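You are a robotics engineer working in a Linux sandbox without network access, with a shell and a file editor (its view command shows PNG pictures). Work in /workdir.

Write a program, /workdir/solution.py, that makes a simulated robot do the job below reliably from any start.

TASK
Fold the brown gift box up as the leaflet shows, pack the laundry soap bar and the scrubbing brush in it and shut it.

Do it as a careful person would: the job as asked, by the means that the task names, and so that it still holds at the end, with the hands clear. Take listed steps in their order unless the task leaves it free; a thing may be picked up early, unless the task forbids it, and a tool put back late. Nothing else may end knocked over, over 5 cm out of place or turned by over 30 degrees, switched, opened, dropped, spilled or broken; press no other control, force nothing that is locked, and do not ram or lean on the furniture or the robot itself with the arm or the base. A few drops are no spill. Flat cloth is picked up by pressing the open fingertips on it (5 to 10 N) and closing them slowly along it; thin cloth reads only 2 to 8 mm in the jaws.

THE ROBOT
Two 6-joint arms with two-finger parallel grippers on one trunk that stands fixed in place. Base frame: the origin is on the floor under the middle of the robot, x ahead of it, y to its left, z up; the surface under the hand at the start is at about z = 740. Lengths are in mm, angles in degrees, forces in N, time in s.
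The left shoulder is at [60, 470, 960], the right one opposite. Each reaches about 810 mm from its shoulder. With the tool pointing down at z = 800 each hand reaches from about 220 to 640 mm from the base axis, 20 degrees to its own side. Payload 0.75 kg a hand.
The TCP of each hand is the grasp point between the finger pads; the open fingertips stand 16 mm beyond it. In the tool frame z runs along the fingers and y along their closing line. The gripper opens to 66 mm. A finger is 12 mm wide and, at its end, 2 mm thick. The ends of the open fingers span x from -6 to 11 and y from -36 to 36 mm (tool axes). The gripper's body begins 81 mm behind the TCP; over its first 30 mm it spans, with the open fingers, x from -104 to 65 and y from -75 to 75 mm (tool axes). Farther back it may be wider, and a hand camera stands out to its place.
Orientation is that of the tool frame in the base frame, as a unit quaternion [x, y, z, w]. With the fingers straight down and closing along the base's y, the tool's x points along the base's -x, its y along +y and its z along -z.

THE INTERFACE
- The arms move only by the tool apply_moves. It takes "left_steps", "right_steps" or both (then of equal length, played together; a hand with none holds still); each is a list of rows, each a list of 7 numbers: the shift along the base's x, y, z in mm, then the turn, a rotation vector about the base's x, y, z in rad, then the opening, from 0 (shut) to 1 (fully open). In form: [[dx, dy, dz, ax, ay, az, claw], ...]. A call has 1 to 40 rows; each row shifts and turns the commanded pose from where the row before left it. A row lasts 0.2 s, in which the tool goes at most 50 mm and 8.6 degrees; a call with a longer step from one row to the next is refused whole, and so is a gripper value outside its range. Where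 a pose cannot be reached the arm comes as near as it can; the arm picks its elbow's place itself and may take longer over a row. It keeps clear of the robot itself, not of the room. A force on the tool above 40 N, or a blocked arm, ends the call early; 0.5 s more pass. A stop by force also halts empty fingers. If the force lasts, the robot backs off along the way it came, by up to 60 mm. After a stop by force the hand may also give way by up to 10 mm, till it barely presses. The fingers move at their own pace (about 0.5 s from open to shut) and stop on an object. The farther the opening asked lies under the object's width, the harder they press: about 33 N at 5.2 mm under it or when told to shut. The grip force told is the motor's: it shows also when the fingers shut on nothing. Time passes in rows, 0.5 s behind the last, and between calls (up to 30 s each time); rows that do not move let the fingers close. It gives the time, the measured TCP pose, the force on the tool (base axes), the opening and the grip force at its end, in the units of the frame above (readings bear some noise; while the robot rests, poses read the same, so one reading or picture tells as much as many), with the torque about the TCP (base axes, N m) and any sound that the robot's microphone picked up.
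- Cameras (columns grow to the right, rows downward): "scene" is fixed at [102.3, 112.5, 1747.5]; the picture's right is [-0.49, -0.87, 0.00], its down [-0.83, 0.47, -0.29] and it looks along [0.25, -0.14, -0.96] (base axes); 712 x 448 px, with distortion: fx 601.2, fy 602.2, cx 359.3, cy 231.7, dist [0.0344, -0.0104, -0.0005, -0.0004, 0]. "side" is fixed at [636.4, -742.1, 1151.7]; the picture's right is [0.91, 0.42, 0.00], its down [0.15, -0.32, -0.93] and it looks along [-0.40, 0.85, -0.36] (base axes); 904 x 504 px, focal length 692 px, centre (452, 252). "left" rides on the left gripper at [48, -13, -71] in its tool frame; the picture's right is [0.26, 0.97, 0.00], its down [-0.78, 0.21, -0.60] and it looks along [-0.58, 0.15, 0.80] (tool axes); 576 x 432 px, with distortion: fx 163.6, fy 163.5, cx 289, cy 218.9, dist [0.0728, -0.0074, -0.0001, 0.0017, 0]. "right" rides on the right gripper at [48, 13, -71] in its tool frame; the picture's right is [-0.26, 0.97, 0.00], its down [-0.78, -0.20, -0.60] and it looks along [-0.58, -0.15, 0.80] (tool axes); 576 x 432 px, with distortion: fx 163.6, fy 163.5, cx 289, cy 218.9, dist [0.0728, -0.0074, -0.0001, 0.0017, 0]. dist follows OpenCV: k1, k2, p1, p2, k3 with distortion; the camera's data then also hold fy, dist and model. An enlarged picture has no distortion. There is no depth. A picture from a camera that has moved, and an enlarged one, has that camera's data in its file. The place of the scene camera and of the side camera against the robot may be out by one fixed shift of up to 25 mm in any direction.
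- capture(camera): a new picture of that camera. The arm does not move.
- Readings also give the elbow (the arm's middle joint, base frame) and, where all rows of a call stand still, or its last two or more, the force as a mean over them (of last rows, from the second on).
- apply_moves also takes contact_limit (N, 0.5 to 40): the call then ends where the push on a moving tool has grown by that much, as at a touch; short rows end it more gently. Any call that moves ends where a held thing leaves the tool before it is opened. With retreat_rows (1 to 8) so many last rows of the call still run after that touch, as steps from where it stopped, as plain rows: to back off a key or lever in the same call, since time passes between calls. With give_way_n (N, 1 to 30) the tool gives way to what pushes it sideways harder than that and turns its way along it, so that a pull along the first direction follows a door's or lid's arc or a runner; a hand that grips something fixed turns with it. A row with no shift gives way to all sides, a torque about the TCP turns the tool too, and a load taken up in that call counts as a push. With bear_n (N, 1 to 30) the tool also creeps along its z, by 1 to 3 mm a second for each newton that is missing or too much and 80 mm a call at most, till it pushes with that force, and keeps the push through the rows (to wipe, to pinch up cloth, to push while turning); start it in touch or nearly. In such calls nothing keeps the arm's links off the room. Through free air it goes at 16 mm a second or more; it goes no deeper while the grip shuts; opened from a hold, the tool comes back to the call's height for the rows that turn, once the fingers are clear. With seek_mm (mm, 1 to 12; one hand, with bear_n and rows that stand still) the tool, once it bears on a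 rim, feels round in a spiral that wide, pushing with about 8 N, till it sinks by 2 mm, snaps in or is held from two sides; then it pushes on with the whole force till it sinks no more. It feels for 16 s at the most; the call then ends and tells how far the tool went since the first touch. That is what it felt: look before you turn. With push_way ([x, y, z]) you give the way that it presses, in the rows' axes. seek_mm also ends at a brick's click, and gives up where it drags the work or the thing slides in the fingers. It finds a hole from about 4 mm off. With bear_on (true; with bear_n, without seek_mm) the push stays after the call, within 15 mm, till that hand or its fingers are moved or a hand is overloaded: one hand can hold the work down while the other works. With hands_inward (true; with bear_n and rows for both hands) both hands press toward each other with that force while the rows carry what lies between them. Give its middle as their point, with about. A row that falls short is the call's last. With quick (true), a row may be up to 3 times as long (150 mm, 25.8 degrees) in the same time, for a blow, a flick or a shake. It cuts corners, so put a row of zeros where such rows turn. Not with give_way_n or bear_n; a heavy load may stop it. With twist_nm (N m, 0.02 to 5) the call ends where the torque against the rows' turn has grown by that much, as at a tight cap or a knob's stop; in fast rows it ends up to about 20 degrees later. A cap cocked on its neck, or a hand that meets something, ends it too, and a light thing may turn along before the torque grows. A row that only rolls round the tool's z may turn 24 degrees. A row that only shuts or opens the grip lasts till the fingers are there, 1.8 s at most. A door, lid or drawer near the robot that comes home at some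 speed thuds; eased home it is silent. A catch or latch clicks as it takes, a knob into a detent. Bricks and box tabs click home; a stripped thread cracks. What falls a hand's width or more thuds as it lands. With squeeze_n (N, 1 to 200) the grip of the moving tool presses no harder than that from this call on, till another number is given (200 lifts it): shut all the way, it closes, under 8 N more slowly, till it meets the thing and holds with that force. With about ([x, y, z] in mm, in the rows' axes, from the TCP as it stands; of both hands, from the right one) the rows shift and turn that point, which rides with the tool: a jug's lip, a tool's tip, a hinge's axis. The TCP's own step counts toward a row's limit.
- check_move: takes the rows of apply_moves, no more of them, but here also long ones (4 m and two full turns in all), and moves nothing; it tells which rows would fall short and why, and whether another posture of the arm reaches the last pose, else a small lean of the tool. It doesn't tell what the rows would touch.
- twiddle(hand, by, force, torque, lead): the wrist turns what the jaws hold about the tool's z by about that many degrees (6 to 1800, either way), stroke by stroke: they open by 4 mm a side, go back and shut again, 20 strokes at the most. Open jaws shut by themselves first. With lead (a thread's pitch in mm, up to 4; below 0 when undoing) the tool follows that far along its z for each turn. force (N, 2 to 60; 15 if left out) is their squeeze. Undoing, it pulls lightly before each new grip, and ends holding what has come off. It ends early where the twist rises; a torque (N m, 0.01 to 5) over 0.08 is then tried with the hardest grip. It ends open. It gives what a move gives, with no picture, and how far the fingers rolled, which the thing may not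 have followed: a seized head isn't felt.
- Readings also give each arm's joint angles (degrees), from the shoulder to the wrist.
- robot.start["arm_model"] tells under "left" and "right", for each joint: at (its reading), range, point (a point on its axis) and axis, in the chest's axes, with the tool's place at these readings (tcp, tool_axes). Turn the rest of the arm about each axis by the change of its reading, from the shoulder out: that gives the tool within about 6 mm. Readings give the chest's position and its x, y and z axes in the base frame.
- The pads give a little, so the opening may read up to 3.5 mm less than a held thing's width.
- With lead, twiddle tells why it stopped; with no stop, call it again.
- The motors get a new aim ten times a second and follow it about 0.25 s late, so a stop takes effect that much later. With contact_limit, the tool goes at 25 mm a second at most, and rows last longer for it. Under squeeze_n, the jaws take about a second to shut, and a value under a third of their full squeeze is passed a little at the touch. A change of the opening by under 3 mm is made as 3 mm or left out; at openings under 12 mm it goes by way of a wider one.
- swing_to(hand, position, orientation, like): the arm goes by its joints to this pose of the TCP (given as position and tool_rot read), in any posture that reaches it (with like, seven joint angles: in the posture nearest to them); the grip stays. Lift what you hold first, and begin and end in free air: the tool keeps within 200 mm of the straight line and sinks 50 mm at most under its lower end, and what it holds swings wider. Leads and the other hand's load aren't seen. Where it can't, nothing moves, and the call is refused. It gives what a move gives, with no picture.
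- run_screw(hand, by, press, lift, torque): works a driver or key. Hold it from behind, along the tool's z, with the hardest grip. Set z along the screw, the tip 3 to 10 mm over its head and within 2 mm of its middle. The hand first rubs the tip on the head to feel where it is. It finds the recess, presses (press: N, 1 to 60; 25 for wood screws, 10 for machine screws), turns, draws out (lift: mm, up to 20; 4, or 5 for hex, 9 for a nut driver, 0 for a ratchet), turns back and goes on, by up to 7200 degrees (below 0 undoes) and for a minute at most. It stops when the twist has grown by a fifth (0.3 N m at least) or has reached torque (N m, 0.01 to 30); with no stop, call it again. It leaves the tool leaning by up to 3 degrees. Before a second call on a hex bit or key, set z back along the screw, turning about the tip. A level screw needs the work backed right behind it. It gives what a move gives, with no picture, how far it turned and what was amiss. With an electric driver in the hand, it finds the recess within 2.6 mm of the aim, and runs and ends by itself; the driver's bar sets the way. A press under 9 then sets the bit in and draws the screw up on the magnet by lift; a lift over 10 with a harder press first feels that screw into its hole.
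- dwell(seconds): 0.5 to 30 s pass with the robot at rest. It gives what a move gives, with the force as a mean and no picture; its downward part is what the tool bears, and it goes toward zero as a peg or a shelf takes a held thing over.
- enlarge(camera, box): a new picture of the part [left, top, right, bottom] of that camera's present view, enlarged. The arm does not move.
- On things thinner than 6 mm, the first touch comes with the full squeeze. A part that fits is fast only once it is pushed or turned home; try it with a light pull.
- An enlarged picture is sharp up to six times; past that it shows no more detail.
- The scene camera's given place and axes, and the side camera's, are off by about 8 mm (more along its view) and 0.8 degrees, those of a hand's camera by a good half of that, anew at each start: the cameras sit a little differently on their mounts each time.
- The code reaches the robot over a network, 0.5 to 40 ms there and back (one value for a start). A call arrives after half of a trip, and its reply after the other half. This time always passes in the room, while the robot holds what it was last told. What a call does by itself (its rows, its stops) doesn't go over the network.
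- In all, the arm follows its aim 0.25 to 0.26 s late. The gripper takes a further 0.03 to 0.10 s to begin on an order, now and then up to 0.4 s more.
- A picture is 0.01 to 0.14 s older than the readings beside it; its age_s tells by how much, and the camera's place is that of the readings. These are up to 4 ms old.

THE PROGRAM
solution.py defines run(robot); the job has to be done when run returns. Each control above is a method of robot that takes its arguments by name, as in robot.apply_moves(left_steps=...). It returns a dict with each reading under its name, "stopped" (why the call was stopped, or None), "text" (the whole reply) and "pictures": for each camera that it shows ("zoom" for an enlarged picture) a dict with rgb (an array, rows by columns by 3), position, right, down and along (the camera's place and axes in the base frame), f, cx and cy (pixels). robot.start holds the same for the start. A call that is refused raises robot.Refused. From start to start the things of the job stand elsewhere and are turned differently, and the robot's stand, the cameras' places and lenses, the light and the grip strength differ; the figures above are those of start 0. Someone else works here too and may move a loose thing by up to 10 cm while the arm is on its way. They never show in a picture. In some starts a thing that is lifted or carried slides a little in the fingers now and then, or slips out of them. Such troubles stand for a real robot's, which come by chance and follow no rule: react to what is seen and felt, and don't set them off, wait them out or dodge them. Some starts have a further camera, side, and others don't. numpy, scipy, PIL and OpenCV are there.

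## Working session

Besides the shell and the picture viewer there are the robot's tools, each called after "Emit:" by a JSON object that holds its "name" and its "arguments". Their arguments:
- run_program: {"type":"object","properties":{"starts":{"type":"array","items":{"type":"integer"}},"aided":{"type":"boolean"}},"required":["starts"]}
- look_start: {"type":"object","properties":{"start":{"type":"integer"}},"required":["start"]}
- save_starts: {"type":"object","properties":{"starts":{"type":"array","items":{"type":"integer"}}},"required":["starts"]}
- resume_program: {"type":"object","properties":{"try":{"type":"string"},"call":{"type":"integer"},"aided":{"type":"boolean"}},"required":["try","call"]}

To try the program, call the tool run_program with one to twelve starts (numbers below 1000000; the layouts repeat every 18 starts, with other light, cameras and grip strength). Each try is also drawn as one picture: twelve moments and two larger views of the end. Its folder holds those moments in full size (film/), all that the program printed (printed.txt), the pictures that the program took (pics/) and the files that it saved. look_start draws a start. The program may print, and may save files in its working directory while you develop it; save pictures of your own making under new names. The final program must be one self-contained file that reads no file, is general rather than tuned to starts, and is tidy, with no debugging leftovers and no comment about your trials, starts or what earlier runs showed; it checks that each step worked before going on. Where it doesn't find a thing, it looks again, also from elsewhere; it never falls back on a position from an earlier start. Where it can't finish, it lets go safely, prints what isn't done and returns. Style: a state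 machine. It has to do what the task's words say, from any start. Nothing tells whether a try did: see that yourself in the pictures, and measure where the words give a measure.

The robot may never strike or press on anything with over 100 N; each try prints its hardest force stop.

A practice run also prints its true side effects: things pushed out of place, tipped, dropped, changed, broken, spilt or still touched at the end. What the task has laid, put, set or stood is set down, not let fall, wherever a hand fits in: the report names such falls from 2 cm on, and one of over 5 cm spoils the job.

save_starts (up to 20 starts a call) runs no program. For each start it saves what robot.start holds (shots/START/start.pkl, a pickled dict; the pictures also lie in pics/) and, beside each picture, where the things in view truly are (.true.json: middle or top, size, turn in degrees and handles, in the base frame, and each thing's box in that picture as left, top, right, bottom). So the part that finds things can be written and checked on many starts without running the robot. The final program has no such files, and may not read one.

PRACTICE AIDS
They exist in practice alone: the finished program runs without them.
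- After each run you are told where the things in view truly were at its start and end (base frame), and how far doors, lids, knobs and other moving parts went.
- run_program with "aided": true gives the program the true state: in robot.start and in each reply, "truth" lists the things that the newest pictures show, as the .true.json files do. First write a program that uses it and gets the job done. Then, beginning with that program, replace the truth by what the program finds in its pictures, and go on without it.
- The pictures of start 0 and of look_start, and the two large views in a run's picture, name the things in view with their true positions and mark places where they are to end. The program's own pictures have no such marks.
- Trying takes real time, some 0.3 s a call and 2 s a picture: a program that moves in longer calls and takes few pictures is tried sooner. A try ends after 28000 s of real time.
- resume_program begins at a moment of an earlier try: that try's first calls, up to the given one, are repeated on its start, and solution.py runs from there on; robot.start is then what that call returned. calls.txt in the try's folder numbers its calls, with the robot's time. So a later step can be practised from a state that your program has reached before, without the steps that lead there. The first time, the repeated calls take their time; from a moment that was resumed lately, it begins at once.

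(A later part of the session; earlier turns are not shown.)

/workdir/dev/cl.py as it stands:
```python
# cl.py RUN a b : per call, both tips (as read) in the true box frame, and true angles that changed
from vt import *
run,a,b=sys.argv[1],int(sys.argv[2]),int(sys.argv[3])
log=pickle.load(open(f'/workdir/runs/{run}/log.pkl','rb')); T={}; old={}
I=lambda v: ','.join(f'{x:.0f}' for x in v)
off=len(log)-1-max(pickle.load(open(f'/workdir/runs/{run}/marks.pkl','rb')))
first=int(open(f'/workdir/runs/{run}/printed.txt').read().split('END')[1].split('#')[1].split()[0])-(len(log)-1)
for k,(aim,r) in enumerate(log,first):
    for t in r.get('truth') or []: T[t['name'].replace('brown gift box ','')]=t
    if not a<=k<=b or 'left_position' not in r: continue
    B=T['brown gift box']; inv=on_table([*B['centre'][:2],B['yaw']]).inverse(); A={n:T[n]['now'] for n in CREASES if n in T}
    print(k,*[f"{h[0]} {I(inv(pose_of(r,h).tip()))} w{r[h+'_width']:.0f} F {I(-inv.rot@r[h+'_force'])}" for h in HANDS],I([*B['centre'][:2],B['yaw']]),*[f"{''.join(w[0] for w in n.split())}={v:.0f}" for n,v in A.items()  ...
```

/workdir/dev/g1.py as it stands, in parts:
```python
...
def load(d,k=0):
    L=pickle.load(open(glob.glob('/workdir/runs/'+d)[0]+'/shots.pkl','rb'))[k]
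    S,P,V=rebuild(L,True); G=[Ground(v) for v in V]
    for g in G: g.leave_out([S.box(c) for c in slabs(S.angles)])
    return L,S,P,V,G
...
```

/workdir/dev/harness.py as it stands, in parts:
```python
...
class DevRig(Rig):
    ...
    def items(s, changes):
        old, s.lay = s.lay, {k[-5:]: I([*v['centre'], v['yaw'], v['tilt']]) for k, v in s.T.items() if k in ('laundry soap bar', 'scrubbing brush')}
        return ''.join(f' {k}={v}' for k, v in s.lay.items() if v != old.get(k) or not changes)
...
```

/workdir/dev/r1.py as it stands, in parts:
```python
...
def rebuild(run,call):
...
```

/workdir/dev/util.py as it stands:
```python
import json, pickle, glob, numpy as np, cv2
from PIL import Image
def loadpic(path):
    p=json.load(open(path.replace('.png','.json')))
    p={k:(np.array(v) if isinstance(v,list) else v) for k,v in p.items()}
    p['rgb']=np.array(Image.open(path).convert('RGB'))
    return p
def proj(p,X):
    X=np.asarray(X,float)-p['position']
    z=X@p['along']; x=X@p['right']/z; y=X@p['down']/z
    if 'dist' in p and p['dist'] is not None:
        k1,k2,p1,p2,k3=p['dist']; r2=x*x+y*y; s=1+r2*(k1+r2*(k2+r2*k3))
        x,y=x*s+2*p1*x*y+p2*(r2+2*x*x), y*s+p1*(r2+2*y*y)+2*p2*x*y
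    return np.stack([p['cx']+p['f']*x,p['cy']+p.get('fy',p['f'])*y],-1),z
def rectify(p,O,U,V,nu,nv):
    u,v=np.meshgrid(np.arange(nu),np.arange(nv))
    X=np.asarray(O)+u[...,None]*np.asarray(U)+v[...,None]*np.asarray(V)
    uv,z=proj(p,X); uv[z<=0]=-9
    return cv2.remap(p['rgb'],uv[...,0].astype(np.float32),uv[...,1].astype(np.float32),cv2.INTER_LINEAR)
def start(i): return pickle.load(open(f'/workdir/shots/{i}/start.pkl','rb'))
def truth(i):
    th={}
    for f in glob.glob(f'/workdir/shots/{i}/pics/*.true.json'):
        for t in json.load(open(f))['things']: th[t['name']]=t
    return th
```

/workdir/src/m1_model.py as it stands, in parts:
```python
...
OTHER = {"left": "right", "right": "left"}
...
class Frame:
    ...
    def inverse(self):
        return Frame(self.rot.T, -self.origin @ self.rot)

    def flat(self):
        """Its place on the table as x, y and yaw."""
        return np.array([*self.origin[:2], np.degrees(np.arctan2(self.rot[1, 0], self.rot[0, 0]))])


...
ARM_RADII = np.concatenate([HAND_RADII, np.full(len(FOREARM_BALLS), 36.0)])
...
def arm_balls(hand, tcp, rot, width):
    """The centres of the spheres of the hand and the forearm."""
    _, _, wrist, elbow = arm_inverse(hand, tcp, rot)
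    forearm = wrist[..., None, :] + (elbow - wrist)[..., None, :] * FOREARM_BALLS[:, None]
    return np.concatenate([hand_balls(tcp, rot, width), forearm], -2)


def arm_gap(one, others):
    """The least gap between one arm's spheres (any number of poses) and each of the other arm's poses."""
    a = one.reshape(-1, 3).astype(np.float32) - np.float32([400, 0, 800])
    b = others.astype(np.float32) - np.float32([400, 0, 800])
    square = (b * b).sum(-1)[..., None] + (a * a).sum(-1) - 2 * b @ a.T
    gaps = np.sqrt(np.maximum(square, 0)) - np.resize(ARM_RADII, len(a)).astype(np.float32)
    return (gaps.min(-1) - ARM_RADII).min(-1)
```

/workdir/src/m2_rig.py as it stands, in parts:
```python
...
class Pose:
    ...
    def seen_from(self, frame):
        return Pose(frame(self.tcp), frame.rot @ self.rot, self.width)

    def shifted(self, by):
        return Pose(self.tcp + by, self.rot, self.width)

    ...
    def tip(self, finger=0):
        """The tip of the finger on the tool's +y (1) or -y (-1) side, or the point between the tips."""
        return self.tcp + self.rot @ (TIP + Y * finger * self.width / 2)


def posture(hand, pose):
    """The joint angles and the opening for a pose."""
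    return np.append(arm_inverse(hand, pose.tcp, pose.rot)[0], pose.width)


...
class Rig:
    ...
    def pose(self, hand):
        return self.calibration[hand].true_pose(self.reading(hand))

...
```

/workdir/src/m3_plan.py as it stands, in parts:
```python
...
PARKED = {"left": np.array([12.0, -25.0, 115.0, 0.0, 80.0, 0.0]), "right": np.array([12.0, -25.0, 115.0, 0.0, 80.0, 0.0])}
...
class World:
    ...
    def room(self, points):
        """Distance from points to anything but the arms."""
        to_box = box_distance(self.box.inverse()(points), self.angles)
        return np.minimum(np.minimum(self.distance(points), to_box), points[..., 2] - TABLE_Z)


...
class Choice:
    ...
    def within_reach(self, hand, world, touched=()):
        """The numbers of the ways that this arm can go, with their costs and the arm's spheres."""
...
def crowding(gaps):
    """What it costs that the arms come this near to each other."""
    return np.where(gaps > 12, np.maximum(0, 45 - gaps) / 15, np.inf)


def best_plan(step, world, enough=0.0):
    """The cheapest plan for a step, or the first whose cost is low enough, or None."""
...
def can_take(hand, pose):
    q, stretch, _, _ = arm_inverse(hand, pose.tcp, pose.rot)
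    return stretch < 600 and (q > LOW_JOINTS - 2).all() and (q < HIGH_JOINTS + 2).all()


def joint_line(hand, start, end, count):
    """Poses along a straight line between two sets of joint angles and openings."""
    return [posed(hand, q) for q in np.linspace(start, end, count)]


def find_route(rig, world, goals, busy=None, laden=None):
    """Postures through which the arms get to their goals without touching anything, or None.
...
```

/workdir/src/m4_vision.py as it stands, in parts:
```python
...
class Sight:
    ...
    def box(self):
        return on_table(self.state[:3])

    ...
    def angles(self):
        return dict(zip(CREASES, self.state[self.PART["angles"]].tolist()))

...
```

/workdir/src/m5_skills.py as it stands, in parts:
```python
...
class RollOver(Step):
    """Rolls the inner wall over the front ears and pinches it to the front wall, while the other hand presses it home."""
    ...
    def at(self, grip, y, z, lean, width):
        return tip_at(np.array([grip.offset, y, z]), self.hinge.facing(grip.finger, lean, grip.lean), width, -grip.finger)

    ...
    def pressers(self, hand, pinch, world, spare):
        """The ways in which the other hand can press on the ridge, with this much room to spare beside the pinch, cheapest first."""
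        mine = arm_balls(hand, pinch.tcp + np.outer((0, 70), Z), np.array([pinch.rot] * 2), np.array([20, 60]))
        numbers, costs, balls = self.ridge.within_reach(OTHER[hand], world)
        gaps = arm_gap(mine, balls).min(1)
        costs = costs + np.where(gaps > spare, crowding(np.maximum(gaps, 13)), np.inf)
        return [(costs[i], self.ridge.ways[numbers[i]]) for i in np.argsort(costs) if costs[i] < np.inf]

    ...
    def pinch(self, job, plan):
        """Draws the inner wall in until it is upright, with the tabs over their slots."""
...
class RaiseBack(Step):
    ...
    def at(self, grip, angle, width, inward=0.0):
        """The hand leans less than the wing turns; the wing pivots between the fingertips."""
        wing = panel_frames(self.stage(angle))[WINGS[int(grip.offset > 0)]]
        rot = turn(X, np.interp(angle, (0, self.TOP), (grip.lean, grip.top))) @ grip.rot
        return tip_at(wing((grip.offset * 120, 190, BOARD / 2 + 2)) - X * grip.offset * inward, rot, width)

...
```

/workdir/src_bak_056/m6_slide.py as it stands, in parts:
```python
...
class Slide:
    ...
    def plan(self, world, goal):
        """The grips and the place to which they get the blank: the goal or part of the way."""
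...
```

```bash
cd /workdir; cat src/m3_plan.py; cat dev/r1.py | head -30
```

```text
# ---------------------------------------------------------------- planning

SIZES = {"soap bar": np.array([105.0, 48.0, 28.0]), "brush": np.array([100.0, 44.0, 31.0])}
LEAFLET = np.array([(x, y, z) for x, z in ((0, 0), (90, 285)) for y in (-215, 215)], float)
LOW_JOINTS = np.array([-170.0, -95.0, 8.0, -160.0, 16.0, -162.0])
HIGH_JOINTS = np.array([170.0, 66.0, 165.0, 160.0, 120.0, 162.0])
LONGEST_STRETCH = 585.0
HOVER = 90.0
BODY_BERTH = 33.0  # the arms refuse to come nearer to the robot's body
TRIFLING, EASY, BEARABLE = 1.2, 3.0, 4.0  # costs of plans
PARKED = {"left": np.array([12.0, -25.0, 115.0, 0.0, 80.0, 0.0]), "right": np.array([12.0, -25.0, 115.0, 0.0, 80.0, 0.0])}


@dataclass
class World:
    """What is known of the room. The x of `edge` and of `leaflet` points away from the robot."""
    box: Frame
    edge: Frame
    leaflet: Frame
    things: dict
    angles: dict
    ends: tuple = (-np.inf, np.inf)  # of the table, along the y of `edge`
    failed: tuple = ()  # hands and poses from which a step went wrong

    def distance(self, points, skip=(), berth=BODY_BERTH):
        """Distance from points to the robot's platform and trunk (less a berth), the leaflet and the loose things."""
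        nearest = np.minimum(cuboid_distance(points, *PLATFORM), np.hypot(points[..., 0], points[..., 1]) - TRUNK_RADIUS) - berth
        local = self.leaflet.inverse()(points)
        nearest = np.minimum(nearest, np.maximum(0.3 * local[..., 2] - 0.95 * local[..., 0], abs(local[..., 1]) - 260))
        for name, frame in self.things.items():
            if name not in skip:
                size = SIZES[name]
                nearest = np.minimum(nearest, cuboid_distance(frame.inverse()(points), size * (-0.5, -0.5, 0),
                                                              size * (0.5, 0.5, 1)))
        return nearest

    def room(self, points):
        """Distance from points to anything but the arms."""
        to_box = box_distance(self.box.inverse()(points), self.angles)
        return np.minimum(np.minimum(self.distance(points), to_box), points[..., 2] - TABLE_Z)


@dataclass
class Way:
    """One way in which a hand may do its part of a step, as key poses in the box frame."""
    cost: float
    keys: list
    style: object = None


class Choice:
    """Ways with equally many key poses, less those that would run into the table or the box."""

    def __init__(self, ways, stages, touched=()):
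        tcp = np.array([[key.tcp for key in way.keys] for way in ways])
        rot = np.array([[key.rot for key in way.keys] for way in ways])
        width = np.array([[key.width for key in way.keys] for way in ways])
        balls = hand_balls(tcp, rot, width)
        fingers, body = balls[..., :FINGER_COUNT, :], balls[..., FINGER_COUNT:, :]
        room = (body[..., 2] - HAND_RADII[FINGER_COUNT:]).min((1, 2)) - 8
        for key, angles in stages:
            room = np.minimum(room, (box_distance(body[:, key], angles) - HAND_RADII[FINGER_COUNT:]).min(1) - 8)
            room = np.minimum(room, (box_distance(fingers[:, key], angles, touched) - HAND_RADII[:FINGER_COUNT]).min(1))
        keep = np.flatnonzero(room > 0)
        self.ways = [ways[i] for i in keep]
        self.tcp, self.rot, self.width = tcp[keep], rot[keep], width[keep]
        self.cost = np.array([way.cost for way in self.ways]) + np.maximum(0, 1 - room[keep] / 6)

    def within_reach(self, hand, world, touched=()):
        """The numbers of the ways that this arm can go, with their costs and the arm's spheres."""
        tcp, rot = world.box(self.tcp), world.box.rot @ self.rot
        q, stretch, _, _ = arm_inverse(hand, tcp, rot)
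        slack = np.minimum(q - LOW_JOINTS, HIGH_JOINTS - q).min((1, 2))
        stretch = stretch.max(1)
        smooth = abs(np.diff(q, axis=1)).max((1, 2)) < 120
        found = np.flatnonzero((slack > 0) & (stretch < LONGEST_STRETCH) & smooth)
        balls = arm_balls(hand, tcp[found], rot[found], self.width[found])
        room = (world.distance(balls, touched) - ARM_RADII).min((1, 2))
        cost = (self.cost[found] + np.maximum(0, 1 - slack[found] / 15) + np.maximum(0, stretch[found] - 545) / 40
                + np.maximum(0, 1 - room / 30))
        for who, pose in world.failed:
            alike = (np.linalg.norm(tcp[found, 0] - pose.tcp, axis=1) < 12) & (abs(rot[found, 0] - pose.rot).max((1, 2)) < 0.12)
            cost += 0.7 * alike * (who == hand)
        free = room > 8
        return found[free], cost[free], balls[free]


@functools.cache
def tool_turns(leans, azimuths, rolls):
    """Orientations of the tool that point down, upright or leaning, each with its lean."""
    return [(lean, tool_axes(turn(Z, azimuth) @ (sind(lean), 0, -cosd(lean)), Y) @ turn(Z, roll))
            for lean in leans for azimuth in range(0, 360, azimuths if lean else 360) for roll in range(0, 360, rolls)]


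def anchor_ways(spots, leans=(0, 15, 28, 40), azimuths=30, rolls=45):
    """Shut fingers that press on one of these spots."""
    return [Way((lean / 35) ** 2, [tip_at(spot + Z * (HOVER - 20), rot), tip_at(spot, rot)], spot)
            for spot in spots for lean, rot in tool_turns(leans, azimuths, rolls)]


@dataclass
class Plan:
    """Which hand works in which way, and how the other one holds the box meanwhile."""
    cost: float
    hand: str
    way: Way
    anchor: Way = None


def crowding(gaps):
    """What it costs that the arms come this near to each other."""
    return np.where(gaps > 12, np.maximum(0, 45 - gaps) / 15, np.inf)


def best_plan(step, world, enough=0.0):
    """The cheapest plan for a step, or the first whose cost is low enough, or None."""
    best = None
    for hand in HANDS:
        numbers, costs, balls = step.work.within_reach(hand, world, step.touched)
        if len(numbers) and step.anchors:
            holds, hold_costs, hold_balls = step.anchors.within_reach(OTHER[hand], world, step.touched)
            spots = np.array([step.anchors.ways[i].style for i in holds]).reshape(-1, 3)
            hold_costs = hold_costs + np.where(world.edge.inverse()(world.box(spots))[:, 0] > 25, 0, np.inf)
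        for i in np.argsort(costs)[:12]:
            way = step.work.ways[numbers[i]]
            bound = best.cost if best else 12.0
            if costs[i] >= bound or (cost := costs[i] + step.surcharge(hand, way, world)) >= bound:
                continue
            if not step.anchors:
                best = Plan(cost, hand, way)
                continue
            totals = cost + hold_costs + step.anchor_cost(way, spots)
            order = np.argsort(totals)
            for first in range(0, len(order), 60):
                some = order[first:first + 60]
                if totals[some[0]] >= bound:
                    break
                hovering, *pressing = hold_balls[some].swapaxes(0, 1)
                gaps = [arm_gap(balls[i, [0, -1]], hovering), *(arm_gap(balls[i], key) for key in pressing)]
                paid = totals[some] + crowding(np.min(gaps, axis=0))
                if paid.min() < bound:
                    bound = paid.min()
                    best = Plan(bound, hand, way, step.anchors.ways[holds[some[paid.argmin()]]])
            if best and best.cost <= enough:
                return best
    return best


def plan_cost(step, world):
    plan = best_plan(step, world, enough=TRIFLING)
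    return max(TRIFLING, plan.cost) if plan and plan.cost < BEARABLE else 2 * BEARABLE


def can_take(hand, pose):
    q, stretch, _, _ = arm_inverse(hand, pose.tcp, pose.rot)
    return stretch < 600 and (q > LOW_JOINTS - 2).all() and (q < HIGH_JOINTS + 2).all()


def joint_line(hand, start, end, count):
    """Poses along a straight line between two sets of joint angles and openings."""
    return [posed(hand, q) for q in np.linspace(start, end, count)]


def find_route(rig, world, goals, busy=None, laden=None):
    """Postures through which the arms get to their goals without touching anything, or None.

    A hand without a goal comes back if it makes way; a busy one stays.
    """
    starts = {hand: rig.pose(hand) if hand == busy else rig.aim[hand] for hand in HANDS}
    goals, stops = {**starts, **goals}, {}
    for hand in HANDS:
        raised = [pose.shifted(Z * 110) for pose in (starts[hand], goals[hand])]
        stops[hand] = [posture(hand, starts[hand]), posture(hand, goals[hand]), np.append(PARKED[hand], goals[hand].width)]
        stops[hand] += [posture(hand, pose) for pose in raised if can_take(hand, pose)]
        if hand == busy:
            del stops[hand][2:]

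    @functools.cache
    def sweep(hand, a, b):
        poses = joint_line(hand, stops[hand][a], stops[hand][b], 16)
        balls = np.array([arm_balls(hand, pose.tcp, pose.rot, pose.width) for pose in poses])
        room = (world.room(balls) - ARM_RADII).min(1)
        if hand == laden:
            load = np.array([pose.tip() + np.outer((-32, 0, 32), pose.rot[:, 0]) for pose in poses])
            room = np.minimum(room, world.room(load).min(1) - 28)
        return balls, room

    def is_free(here, there):
        (left, left_room), (right, right_room) = (sweep(hand, a, b) for hand, a, b in zip(HANDS, here, there))
        between = np.array([arm_gap(one, other[None])[0] for one, other in zip(left, right)])
        return all(room.min() > min(30, *room[[0, -1]] - 4, *room[[0, -1]] * 0.6) and room[1:-1].min() > min(8, room[0] - 4)
                   for room in (left_room, right_room, between))

    def duration(here, there):
        return 15 + max(abs(stops[hand][a] - stops[hand][b])[:6].max() for hand, a, b in zip(HANDS, here, there))

    pairs = list(itertools.product(*(range(len(stops[hand])) for hand in HANDS)))
    queue, reached = [(0.0, [(0, 0)])], set()
    while queue:
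        time, route = heapq.heappop(queue)
        if route[-1] in reached or (len(route) > 1 and not is_free(*route[-2:])):
            continue
        if route[-1] == (1, 1):
            return [{hand: stops[hand][i] for hand, i in zip(HANDS, pair) if hand != busy} for pair in route]
        reached.add(route[-1])
        for pair in pairs:
            heapq.heappush(queue, (time + duration(route[-1], pair), route + [pair]))
    return None


def go_along(rig, route, step=49.0):
    paths = {hand: [] for hand in route[0]}
    for here, there in zip(route, route[1:]):
        count = 1
        for hand in paths:
            poses = joint_line(hand, here[hand], there[hand], 9)
            for a, b in zip(poses, poses[1:]):
                spin = np.degrees(np.linalg.norm(to_rotvec(b.rot @ a.rot.T)))
                count = max(count, 8 * np.linalg.norm(b.tcp - a.tcp) / 42, 8 * spin / 7.8)
        for hand in paths:
            paths[hand] += joint_line(hand, here[hand], there[hand], int(count) + 2)[1:]
    rig.move(paths, step=step, angle=8.5)


def travel(rig, world, goals, laden=None):
    """Takes the hands through free air to their goals."""
    if not (route := find_route(rig, world, goals, laden=laden)):
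        raise Trouble("no free way for the arms")
    go_along(rig, route, 25.0 if laden else 49.0)
# r1.py RUN CALL : rebuilds rig and world at a call of a run (sight from the last shot before it)
import sys,pickle; sys.path.insert(0,'/workdir'); from solution import *
class Fake:
    Refused=Exception
    def __init__(s,r): s.start=r
def rebuild(run,call):
    d=f'/workdir/runs/{run}/'; log,shots,marks=(pickle.load(open(d+n+'.pkl','rb')) for n in ('log','shots','marks'))
    aims,_=log[call]; reply=[r for _,r in log[:call+1] if 'left_position' in r][-1]
    S=Sight(); S.state=[s for s in shots if s['calls']<=call][-1]['after']
    m=marks[max(k for k in marks if k<=call)]
    rig=Rig(Fake(reply)); rig.calibration={h:S.calibration(h) for h in HANDS}
    rig.aim={h:Pose(*aims[h],rig.pose(h).width) for h in HANDS}
    done={(k if isinstance(k,str) else (globals()[k[0]],k[1])):v for k,v in m['more']['done'].items()}
    w=World(S.box,Frame(*m['edge']),Frame(*m['leaflet']),{k:Frame(*v) for k,v in m['things'].items()},{**S.angles,**done},m['ends'])
    return rig,w
```

```bash
cd /workdir/dev; grep -E "^==|TROUBLE" ../runs/073_start38/printed.txt | tail -24 | cut -c1-170; cat > t.py <<'E'
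from r1 import *
np.set_printoptions(precision=1,suppress=True,linewidth=200)
for call in (497,525):
    rig,w=rebuild('073_start38',call); step=RollOver({**w.angles}); w.angles.update(RollOver.pinched)
    P=step.pressers('left',rig.pose('left'),w,5); print(call,w.box.flat(),len(P),[(round(c,1),p.style[0]) for c,p in P[:8]], w.box.inverse()(rig.pose('left').tip()), w.box.inverse()(rig.pose('right').tip()))
    for c,p in P[:40:3]:
        print(bool(find_route(rig,w,{'right':p.keys[0].seen_from(w.box)},busy='left')),posture('right',p.keys[0].seen_from(w.box)))
    print(posture('right',rig.aim['right']),posture('left',rig.pose('left')))
E
python3 t.py
```

```text
== TuckEar left front ear right cost 3.2 z 5,0,-9 tip -91,-104,33 anchor 25,0,3 -2,-1,-10
== TuckEar right back ear left cost 2.5 z -3,-2,-9 tip 104,91,30 anchor -50,0,3 3,0,-10
== TuckEar left back ear right cost 3.5 z 3,0,-9 tip -94,103,19 anchor 50,-25,3 -1,-2,-10
== StandSide left side right cost 0.3 z 4,2,-9 tip -114,-1,51 anchor 45,0,3 -1,-2,-10
== Move to 435,30,171 cpu 94
== Carry box left cost 0.1 z 0,-2,-10 tip 96,0,37
== TuckEar right front ear left cost 1.8 z 0,3,-9 tip 112,-83,14 anchor -0,50,3 -0,-3,-10
== StandSide right side left cost 1.7 z -3,0,-10 tip 113,0,49 anchor -20,100,3 1,-2,-10
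== Nick inner wall left cost 0.7 z 0,1,-10 tip 0,-169,3
== RaiseFront front wall left cost 0.8 z 0,4,-9 tip 0,-198,10 anchor 0,45,3 -0,-5,-9
== RollOver inner wall left cost 2.8 z -2,4,-9 tip -31,-193,52 anchor -25,120,3 0,0,-10
   TROUBLE the other hand cannot get at the ridge t=653 #498 (440,40,171) wt=70
== RollOver inner wall left cost 3.0 z -1,5,-8 tip -33,-104,55 anchor -25,120,3 -0,-3,-10
   TROUBLE the other hand cannot get at the ridge t=689 #528 (439,43,172) wt=70 iw=109
== RollOver inner wall left cost 2.9 z -1,5,-8 tip -55,-104,55 anchor -55,120,3 -2,-1,-10
   TROUBLE the inner wall did not come upright t=727 #561 (501,111,178) fw=52 wt=42 iw=65 bw=0.0 l=-0.0 ls=88
== Move to 413,-30,9 cpu 123
== Carry box left cost 2.5 z 2,-2,-10 tip 91,38,37
== RollOver inner wall right cost 2.8 z 1,5,-8 tip 55,-104,55 anchor 55,120,3 0,0,-10
   TROUBLE the inner wall did not come upright t=803 #611 (511,-112,3) fw=52 wt=40 iw=65 bw=-0.0 l=-0.0
== Move to 435,-60,0 cpu 144
== Carry box right cost 0.0 z 0,0,-10 tip -93,0,37
== RollOver inner wall right cost 2.1 z 0,5,-8 tip 30,-104,55 anchor 25,120,3 1,-2,-10
   TROUBLE stopped in row 1 (left hand): the force on the tool passed its limit at 40 N (the readings are from after the  t=895 #670 (435,-60,4) wt=91 iw=88 bw=-0.0
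497 [436.8  34.4 171. ] 1 [(np.float64(4.5), np.float64(72.0))] [-29.6 -58.2  18.7] [-27.5 118.3  70.5]
False [  70.3   52.4   48.4  -33.7   57.2 -153.1    0. ]
[44.7 46.  62.8 -0.1 70.9 98.4  0. ] [44.6 50.3 66.1 -6.7 56.  39.7 62.3]
525 [438.7  39.8 171. ] 2 [(np.float64(4.4), np.float64(72.0)), (np.float64(5.0), np.float64(50.0))] [-32.7 -76.4  14.7] [-24.3 119.    4.9]
False [  70.3   54.2   44.9  -33.2   58.6 -154.2    0. ]
[ 42.   47.   80.8  13.5  43.6 -93.1   0. ] [42.5 49.  69.7 -7.3 53.9 37.9  8.2]
```

```bash
cd /workdir/dev; cat > t.py <<'E'
from vt import *
log=pickle.load(open('/workdir/runs/073_start38/log.pkl','rb'))
for k in (548,549,550,598,599,600,668,669,670):
    r=log[k][1]; print(k,r.get('stopped'),r['t'],r['left_force'],r['right_force'],r['left_joint angles'],r['right_joint angles'])
E
python3 t.py; python3 cl.py 073_start38 665 671; sed -n '/^class Rig/,$p' ../src/m2_rig.py
```

```text
548 None 713.2 [-7.8, 6.6, 1.1] [-2.6, -4.9, 20.5] [41.2, 51.8, 0.0, 59.2, -4.3, 62.2, 38.2] [44.5, 47.6, 0.0, 75.8, -5.2, 40.5, 104.7]
549 stopped in row 1 (left hand): the held thing left the tool; the commanded pose is now the measured one 714.7 [1.6, -0.6, 0.1] [-3.8, -3.9, 5.7] [39.7, 52.2, 0.0, 60.3, -5.1, 60.1, 38.0] [44.5, 47.4, 0.0, 75.9, -5.5, 40.5, 104.8]
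550 None 715.8 [1.2, -1.1, -4.3] [-3.6, -2.8, 4.6] [39.7, 52.1, 0.0, 59.0, -4.5, 61.2, 37.6] [44.5, 47.4, 0.0, 75.9, -5.5, 40.5, 104.9]
598 None 790.9 [-0.4, 4.2, 21.4] [-4.5, -1.9, 3.3] [42.1, 52.5, 0.0, 64.3, 2.3, 63.2, 100.5] [43.8, 49.5, 0.0, 62.8, -1.8, 56.9, 36.5]
599 stopped in row 2 (right hand): the held thing left the tool; the commanded pose is now the measured one 792.2 [-4.6, 3.0, 2.2] [-3.0, -3.8, -0.8] [42.1, 52.6, 0.0, 64.2, 2.2, 63.4, 100.5] [43.8, 50.0, 0.0, 63.4, -2.3, 55.6, 36.7]
600 None 793.2 [-4.6, 3.4, 0.2] [4.9, 6.4, -3.4] [42.1, 52.6, 0.0, 64.2, 2.2, 63.5, 100.5] [42.5, 49.7, 0.0, 63.7, -2.2, 55.9, 35.3]
668 stopped in row 1 (left hand): the force on the tool passed its limit at 40 N (the readings are from after the stop); the commanded pose is now the measured one 892.9 [-0.1, -1.9, 1.2] [-0.8, 1.1, 0.2] [69.0, 56.4, 0.0, 55.2, -31.7, 43.0, -156.0] [38.2, 49.5, 0.0, 68.1, 4.2, 60.5, 41.0]
669 None 893.6 [1.5, -3.8, -0.3] [7.1, 7.5, -2.4] [69.0, 56.4, 0.0, 55.2, -31.7, 42.9, -156.0] [37.6, 48.3, 0.0, 69.7, 4.4, 60.5, 40.1]
670 None 895.3 [0.4, -3.8, 0.6] [0.1, 0.0, -3.3] [69.1, 56.4, 0.0, 55.2, -31.7, 42.9, -156.0] [37.5, 41.3, 0.0, 67.3, 4.4, 69.7, 40.2]
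665 l -69,-66,60 w0 F -1,2,-23 r 31,-67,14 w9 F -1,-2,-2 443,-60,-1 fw=90 wt=83 iw=97 bw=-1 l=0 lf=0 ls=90 lfe=90 lbe=91 llw=1 rs=91 rfe=90 rbe=90 rlw=0
666 l -73,-68,56 w0 F 0,3,-21 r 32,-65,13 w14 F -2,-3,-4 444,-62,-3 wt=90 iw=89 l=-1
667 l -73,-67,56 w0 F 1,3,-20 r 32,-69,14 w26 F 7,6,-3 441,-59,0 bw=-2
668 l -69,-59,53 w0 F 0,2,-1 r 33,-67,15 w26 F 1,-1,-0 435,-60,4 bw=-0 l=0
669 l -69,-59,53 w0 F -1,4,0 r 31,-75,19 w30 F -8,-7,2 435,-60,4
670 l -69,-59,53 w0 F -0,4,-1 r 31,-75,96 w30 F -0,0,3 435,-60,4
671 l -69,-59,53 w0 F -1,3,-0 r 29,-77,97 w44 F -10,-7,1 435,-60,4
class Rig:
    """The robot's two arms.

    `aim` is where each tool would rest now if nothing touched it. What is `sent` differs from that by the joints'
    sag, and by their friction, which makes each joint trail in the direction of its `lead`.
    """

    def __init__(self, robot):
        self.robot = robot
        self.reply = robot.start
        self.heard = ""
        self.calibration = {hand: Calibration(hand) for hand in HANDS}
        self.aim = {hand: self.pose(hand) for hand in HANDS}
        self.lead = {hand: np.zeros(6) for hand in HANDS}
        self.sent = {hand: self.command(hand) for hand in HANDS}

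    def take(self, reply):
        if "left_position" in reply:
            self.reply = reply
            self.heard += reply["text"]
        return reply

    def recalibrate(self, calibration):
        hand = calibration.hand
        self.aim[hand] = calibration.true_pose(posed(hand, self.calibration[hand].read_posture(self.aim[hand])))
        self.calibration[hand] = calibration

    def pose(self, hand):
        return self.calibration[hand].true_pose(self.reading(hand))

    def reading(self, hand):
        rot = Rotation.from_quat(self.reply[f"{hand}_tool_rot"]).as_matrix()
        width = float(np.clip(self.reply[f"{hand}_width"], 0, JAW))
        return Pose(np.array(self.reply[f"{hand}_position"], float), rot, width)

    def joints(self, hand):
        return np.delete(self.reply[f"{hand}_joint angles"], 2)

    def effort(self, hand):
        """The force with which the tool pushes."""
        return -np.array(self.reply[f"{hand}_force"], float)

    def moment(self, hand):
        return np.array(self.reply[f"{hand}_moment"], float)

    def command(self, hand):
        q = self.calibration[hand].read_posture(self.aim[hand])
        return posed(hand, q + np.append(JOINT_PLAY * self.lead[hand] - JOINT_SAG, 0))

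    def next_row(self, hand):
        """The row that takes the command as near to the aim as one row can."""
        last, goal = self.sent[hand], self.command(hand)
        shift, spin = capped(goal.tcp - last.tcp, 49.5), capped(to_rotvec(goal.rot @ last.rot.T), np.radians(8.5))
        self.sent[hand] = Pose(last.tcp + shift, from_rotvec(spin) @ last.rot, goal.width)
        return [*map(float, shift), *map(float, spin), float(np.clip(goal.width / JAW, 0, 1))]

    def rows_to(self, hand, poses, step, angle, stuck):
        rows = []
        for pose in poses:
            start = self.aim[hand]
            shift, spin = pose.tcp - start.tcp, to_rotvec(pose.rot @ start.rot.T)
            count = int(np.ceil(max(np.linalg.norm(shift) / step, np.degrees(np.linalg.norm(spin)) / angle, 1e-6)))
            for share in np.linspace(0, 1, count + 1)[1:]:
                before = posture(hand, self.aim[hand])
                self.aim[hand] = Pose(start.tcp + shift * share, from_rotvec(spin * share) @ start.rot, pose.width)
                if not stuck:
                    self.lead[hand] = np.clip(self.lead[hand] + 25 * (posture(hand, self.aim[hand]) - before)[:6], -1, 1)
                rows.append(self.next_row(hand))
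        while max(map(abs, (row := self.next_row(hand))[:6])) > 1e-4:
            rows.append(row)
        return rows

    def move(self, paths, step=40.0, angle=8.0, stuck=False, **options):
        """Takes the hands through their lists of poses, together. A tool that is stuck only changes its push."""
        rows = {hand: self.rows_to(hand, poses, step, angle, stuck) for hand, poses in paths.items()}
        count = max(map(len, rows.values()))
        for hand in rows:
            rows[hand] += [[0.0] * 6 + [rows[hand][-1][6]]] * (count - len(rows[hand]))
        for first in range(0, count, 40):
            steps = {f"{hand}_steps": part[first:first + 40] for hand, part in rows.items()}
            try:
                reply = self.take(self.robot.apply_moves(**steps, **options))
                stopped = reply["stopped"] or ("out of reach" in reply["text"] and "an arm fell short of its pose")
            except self.robot.Refused as refusal:
                stopped = str(refusal)
            if stopped:
                for hand in rows:
                    self.sent[hand], self.lead[hand] = self.reading(hand).opened(self.aim[hand].width), np.zeros(6)
                    sagged = posed(hand, posture(hand, self.sent[hand]) + np.append(JOINT_SAG, 0))
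                    self.aim[hand] = self.calibration[hand].true_pose(sagged)
                if "left the tool" in stopped and all(len(poses) == 1 for poses in paths.values()):
                    return self.move(paths, step, angle, stuck, **options)
                raise Trouble(stopped)

    def go(self, hand, *poses, **options):
        self.move({hand: poses}, **options)

    def settle(self, *hands, within=1.5, tries=2):
        """In free air: takes the readings as the truth about the aims, and moves again where they are off."""
        goals = {hand: self.aim[hand] for hand in hands}
        for tries_left in range(tries, -1, -1):
            for hand in hands:
                self.aim[hand] = self.pose(hand).opened(goals[hand].width)
                self.sent[hand] = self.command(hand)
            off = {hand: [goal] for hand, goal in goals.items() if np.linalg.norm(goal.tcp - self.aim[hand].tcp) > within}
            if not off or not tries_left:
                return
            self.move(off)

    def sprung(self, hand, pose, force):
        """The aim at which the soft arm pushes with that much more force than it does at `pose`."""
        jacobian = arm_forward(hand, self.joints(hand))[2]
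        give = jacobian @ (jacobian[:3].T @ force / JOINT_STIFFNESS)
        return Pose(pose.tcp + 1000 * give[:3], from_rotvec(give[3:]) @ pose.rot, pose.width)

    def push(self, hand, force):
        self.go(hand, self.sprung(hand, self.aim[hand], force), stuck=True)

    def lag_force(self, hand, goal):
        """How much harder the arm would have to push to get its TCP to a goal."""
        jacobian = arm_forward(hand, self.joints(hand))[2][:3]
        return np.linalg.solve(1000 * jacobian @ (jacobian / JOINT_STIFFNESS).T, goal.tcp - self.pose(hand).tcp)

    def lag(self, hand, goal):
        return np.linalg.norm(goal.tcp - self.pose(hand).tcp)

    def follow(self, stops, most=8.0, step=12.0, note=None):
        """Goes through stops that give each hand a pose and the force expected there. A hand that lags pushes up to `most` harder."""
        extra = dict.fromkeys(HANDS, np.zeros(3))
        for goals in stops:
            self.move({hand: [self.sprung(hand, pose, force + extra[hand])] for hand, (pose, force) in goals.items()}, step=step)
            for hand, (pose, _) in goals.items():
                extra[hand] = capped(extra[hand] + 0.6 * self.lag_force(hand, pose), most)
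            if note: note("lag " + " / ".join(",".join(f"{v:.0f}" for v in pose.tcp - self.pose(hand).tcp) for hand, (pose, _) in goals.items()))

    def hold_force(self, hand, force, tries=2, within=2.5):
        """Brings the push of a tool that is stuck on something to this force."""
        for _ in range(tries):
            error = force - self.effort(hand)
            if np.linalg.norm(error) < within:
                return
            self.push(hand, 0.7 * error)

    def touch(self, hand, pose):
        """Comes straight down to a pose, or on beyond it, until a fingertip touches something firm."""
        self.go(hand, pose.shifted(Z * 9), step=25)
        self.settle(hand, tries=0)
        free = self.effort(hand)[2]
        for depth in (1, 5, 9, 13, 17):
            self.go(hand, pose.shifted(-Z * depth), step=5)
            if free - self.effort(hand)[2] > 4.5:
                return
        raise Trouble("the finger found nothing to press on")

    def press_on(self, hand, pose, force):
        self.touch(hand, pose)
        self.hold_force(hand, force, tries=4, within=3.5)

    def lift_off(self, hand, height):
        """Takes the load off a pressing tool, and raises it, slowly at first."""
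        here = self.pose(hand).opened(self.aim[hand].width)
        rising = [here.shifted(Z * z) for z in (0, 5, 10, 20, height)]
        self.go(hand, *rising, step=22)

    def wait(self, seconds):
        self.take(self.robot.dwell(seconds=seconds))

    def picture(self, camera):
        return self.take(self.robot.capture(camera=camera))["pictures"][camera]

    def enlarged(self, camera, box):
        return self.take(self.robot.enlarge(camera=camera, box=[int(side) for side in box]))["pictures"]["zoom"]
```

```bash
cd /workdir/dev; cat > t.py <<'E'
from vt import *
import glob
log=pickle.load(open('/workdir/runs/073_start38/log.pkl','rb'))
for h,ks in (('left',(547,548,549,550,551)),('right',(597,598,599,600,601))):
  for k in ks:
    a,r=log[k]; print(k,h,'aim',a[h][0],'read',r[h+'_position'],'F',r[h+'_force'],r[h+'_width'],r[h+'_grasp_force'], 'other',r[OTHER[h]+'_position'])
print(log[549][1]['text'][:400])
for d in sorted(glob.glob('/workdir/runs/07[013]_start*')):
    log=pickle.load(open(d+'/log.pkl','rb'))
    s=[(k,r['stopped'].split(': ')[1][:18]) for k,(a,r) in enumerate(log) if r.get('stopped')]
    if s: print(d[-11:],s)
E
python3 t.py
```

```text
547 left aim [498.   88.9 806.6] read [505.9, 96.0, 805.1] F [-6.5, 6.9, 1.0] 66.0 0.1 other [473.4, -80.5, 762.2]
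548 left aim [503.2 105.  793.8] read [503.0, 100.7, 793.2] F [-7.8, 6.6, 1.1] 60.2 0.6 other [473.4, -80.5, 762.2]
549 left aim [508.3 109.  787.8] read [513.6, 113.1, 785.0] F [1.6, -0.6, 0.1] 57.2 0.4 other [473.5, -80.8, 762.8]
550 left aim [508.3 109.  787.8] read [515.0, 109.4, 792.4] F [1.2, -1.1, -4.3] 57.4 0.3 other [473.6, -80.8, 762.9]
551 left aim [504.  107.3 777. ] read [516.7, 112.7, 786.7] F [-3.0, 5.4, 5.8] 53.8 16.2 other [473.8, -81.0, 762.9]
597 right aim [472.3 -70.  807.1] read [487.8, -69.8, 810.2] F [-6.5, -7.9, 2.3] 66.0 0.1 other [457.3, 101.5, 760.1]
598 right aim [480.4 -88.7 794.3] read [483.5, -71.0, 799.7] F [-4.5, -1.9, 3.3] 59.2 2.9 other [457.3, 101.4, 760.1]
599 right aim [487.1 -96.6 786.1] read [484.3, -72.2, 791.9] F [-3.0, -3.8, -0.8] 57.8 0.8 other [457.1, 101.7, 760.3]
600 right aim [487.1 -96.6 786.1] read [491.6, -82.8, 793.4] F [4.9, 6.4, -3.4] 58.1 0.9 other [457.1, 102.0, 760.3]
601 right aim [486.6 -96.9 776.5] read [495.8, -84.1, 790.4] F [2.1, 1.8, 10.8] 54.0 25.7 other [457.2, 102.1, 760.3]
t: 714.7
left_position: [513.6, 113.1, 785.0]
left_tool_rot: [0.034, 0.997, -0.01, 0.076]
left_force: [1.6, -0.6, 0.1]
left_moment: [0.0, 0.07, 0.05]
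left_width: 57.2
left_grasp_force: 0.4
left_joint angles: [39.7, 52.2, 0.0, 60.3, -5.1, 60.1, 38.0]
left_elbow: [270.0, 294.9, 1097.0]
right_position: [473.5, -80.8, 762.8]
right_tool_rot: [0.47, 0.871, 0.125, 0.072]
right_force: [-3.8, -3.9, 5.7]
ri
070_start22 [(32, 'the held thing lef')]
070_start28 [(784, 'the force on the t')]
070_start35 [(320, 'the held thing lef'), (322, 'the held thing lef'), (660, 'the force on the t')]
071_start24 [(22, 'the held thing lef'), (126, 'the force on the t')]
071_start27 [(261, 'the held thing lef')]
071_start46 [(24, 'the force on the t')]
071_start51 [(108, 'the force on the t')]
073_start38 [(549, 'the held thing lef'), (599, 'the held thing lef'), (668, 'the force on the t')]
073_start39 [(700, 'the held thing lef')]
073_start41 [(323, 'the force on the t')]
073_start43 [(726, 'the force on the t')]
073_start47 [(705, 'the held thing lef')]
073_start54 [(509, 'the force on the t')]
```

```bash
cd /workdir/dev
cat > t.py <<'E'
from r1 import *
import glob,re
np.set_printoptions(precision=1,suppress=True,linewidth=200)
for d in sorted(glob.glob('/workdir/runs/07[13]_start*')):
    run=d.split('/')[-1]; t=open(d+'/printed.txt').read().split('\n')
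    i=[k for k,l in enumerate(t) if l.startswith('== RollOver')][0]; hand=t[i].split()[4]; cost=t[i].split()[6]
    c0=int(re.findall(r'#(\d+)',[l for l in t[:i] if 'done' in l][-1])[0]); c1=int(re.findall(r'#(\d+)',[l for l in t[i:] if 'pinch' in l][0])[0])
    rig,w=rebuild(run,c0); step=RollOver(w.angles); plan=best_plan(step,w)
    def info(pinch,w):
        mine=arm_balls(hand,pinch.tcp+np.outer((0,70),Z),np.array([pinch.rot]*2),np.array([20,60]))
        n,c,b=step.ridge.within_reach(OTHER[hand],w); g=arm_gap(mine,b).min(1); tot=c+crowding(np.maximum(g,13))+np.where(g>5,0,99); k=tot.argmin()
        return f'best c{tot[k]:.1f} g{g[k]:.0f} max g{g.max():.0f} n19 {(g>19).sum()}'
    a=info(step.at(plan.way.style,-68,12,0,20).seen_from(w.box),w) if plan.hand==hand else ''
    rig,w=rebuild(run,c1); print(run[-2:],hand[0],cost,w.box.flat().round(),'plan',a,'| exec',info(rig.pose(hand),w),flush=True)
E
timeout 560 python3 t.py
```

```text
19 r 3.1 [344.  57.  27.] plan best c2.7 g10 max g25 n19 4 | exec best c3.6 g8 max g11 n19 0
24 r 2.5 [375.  57. -27.] plan best c1.8 g28 max g41 n19 8 | exec best c2.0 g26 max g38 n19 6
27 l 2.2 [ 459.   40. -161.] plan best c2.0 g27 max g41 n19 12 | exec best c1.9 g38 max g42 n19 14
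28 r 1.7 [413. -62. -17.] plan best c1.7 g41 max g50 n19 19 | exec best c1.7 g42 max g51 n19 19
33 r 2.8 [367.  53. -15.] plan best c2.6 g21 max g27 n19 2 | exec best c2.3 g27 max g30 n19 3
37 l 3.6 [388.  60. 126.] plan best c2.4 g53 max g53 n19 2 | exec best c2.4 g37 max g48 n19 2
42 r 2.1 [370.  27. -26.] plan best c1.1 g38 max g47 n19 27 | exec best c1.2 g35 max g39 n19 29
45 l 1.9 [ 438.   37. -180.] plan best c2.2 g43 max g43 n19 4 | exec best c2.1 g45 max g45 n19 4
46 r 1.7 [417. -59. -17.] plan best c1.6 g41 max g50 n19 19 | exec best c1.6 g41 max g52 n19 20
51 r 1.9 [433. -30.   0.] plan best c2.0 g43 max g43 n19 5 | exec best c2.0 g43 max g43 n19 5
38 l 2.8 [437.  34. 171.] plan best c4.1 g20 max g20 n19 1 | exec best c3.9 g22 max g22 n19 1
39 r 1.9 [375.  19. -27.] plan best c1.0 g38 max g53 n19 32 | exec best c1.0 g37 max g52 n19 34
40 r 2.0 [430.   2. -26.] plan best c0.9 g41 max g56 n19 32 | exec best c1.1 g37 max g58 n19 31
41 r 1.9 [375.  24. -26.] plan best c0.9 g36 max g61 n19 35 | exec best c1.0 g35 max g60 n19 34
43 r 1.5 [426. -42. -26.] plan best c0.8 g43 max g59 n19 34 | exec best c1.0 g40 max g59 n19 31
44 r 2.3 [436. -31.   0.] plan best c2.0 g43 max g43 n19 5 | exec best c2.1 g41 max g41 n19 5
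47 l 3.7 [383.  68. 126.] plan best c2.5 g53 max g53 n19 1 | exec best c2.6 g48 max g48 n19 1
48 r 1.6 [396.  25. -27.] plan best c0.4 g43 max g61 n19 58 | exec best c0.7 g40 max g60 n19 64
49 l 2.3 [ 394.   64. -180.] plan best c3.1 g43 max g43 n19 6 | exec best c3.2 g44 max g44 n19 4
50 r 1.8 [390.  -5. -36.] plan best c0.5 g41 max g53 n19 48 | exec best c0.6 g38 max g51 n19 52
53 r 1.9 [437. -31.  -0.] plan best c2.0 g44 max g44 n19 5 | exec best c2.1 g43 max g43 n19 4
54 r 1.9 [371.  22. -27.] plan best c1.0 g38 max g47 n19 28 | exec best c1.1 g37 max g50 n19 31
```

```bash
cd /workdir/dev; python3 cl.py 073_start38 523 528 | cut -c1-120; cat > t.py <<'E'
from r1 import *
np.set_printoptions(precision=0,suppress=True,linewidth=200)
rig,w=rebuild('073_start38',526); step=RollOver({**w.angles}); w.angles.update(RollOver.pinched)
P=step.pressers('left',rig.pose('left'),w,5); print(w.box.flat(),{k:v.flat() for k,v in w.things.items()},w.leaflet.flat())
c,p=P[0]; goal=p.keys[0].seen_from(w.box); h='right'
S=[posture(h,rig.aim[h]),posture(h,goal),np.append(PARKED[h],0),posture(h,rig.aim[h].shifted(Z*110)),posture(h,goal.shifted(Z*110))]
print([can_take(h,x.shifted(Z*110)) for x in (rig.aim[h],goal)],S[4])
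L=rig.pose('left'); Lb=arm_balls('left',L.tcp,L.rot,L.width)
for a,b in ((0,3),(3,2),(2,4),(4,1),(2,1)):
    B=np.array([arm_balls(h,q.tcp,q.rot,q.width) for q in joint_line(h,S[a],S[b],16)])
    print(a,b,(w.room(B)-ARM_RADII).min(1),np.array([arm_gap(Lb,x[None])[0] for x in B]))
E
python3 t.py
```

```text
523 l -37,-75,13 w8 F -9,4,-2 r -24,114,10 w0 F 3,2,-18 439,42,172 fw=90 wt=70 iw=110 bw=-0 l=0 lf=-0 ls=90 lfe=90 lbe=9
524 l -37,-74,12 w8 F -4,-4,-1 r -25,115,10 w0 F 2,1,-20 439,43,172
525 l -37,-74,12 w8 F 9,-6,-6 r -25,115,10 w0 F 1,1,-18 439,43,172
526 l -37,-74,13 w8 F 4,-4,-7 r -24,115,77 w0 F 0,-0,4 439,43,172
527 l -34,-54,15 w62 F -6,6,-2 r -24,115,77 w0 F -1,0,4 439,43,172 wt=70
528 l -35,-54,88 w62 F 1,-0,3 r -24,115,77 w0 F 0,-0,4 439,43,172
[439.  40. 171.] {'brush': array([ 624., -288.,   18.]), 'soap bar': array([ 656., -192.,   -5.])} [512. 428.  47.]
[np.True_, np.False_] [  70.   57.   18.  -28.   79. -167.    0.]
0 3 [ 49.  53.  58.  63.  68.  74.  80.  87.  93. 100. 107. 114. 121. 128. 135. 143.] [ 97.  96.  96.  95.  95.  95.  96.  98.  99. 102. 104. 107. 110. 114. 118. 122.]
3 2 [143. 166. 191. 216. 241. 259. 266. 268. 266. 263. 258. 252. 245. 237. 228. 219.] [122. 139. 159. 181. 204. 229. 254. 280. 307. 333. 360. 387. 414. 440. 454. 469.]
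2 4 [219. 244. 267. 288. 291. 279. 265. 249. 227. 206. 187. 167. 142. 116.  89.  61.] [469. 452. 413. 375. 338. 303. 271. 244. 220. 199. 161. 118.  77.  43.  18.  10.]
4 1 [61. 61. 61. 61. 61. 61. 61. 61. 61. 61. 61. 61. 61. 61. 61. 59.] [10.  9.  8.  9. 10. 10.  6.  3.  2.  1.  2.  3.  6. 10. 15. 20.]
2 1 [219. 236. 252. 267. 274. 274. 265. 249. 229. 207. 187. 160. 131. 105.  81.  59.] [469. 450. 408. 365. 323. 283. 246. 213. 186. 165. 118.  76.  44.  24.   9.  20.]
```

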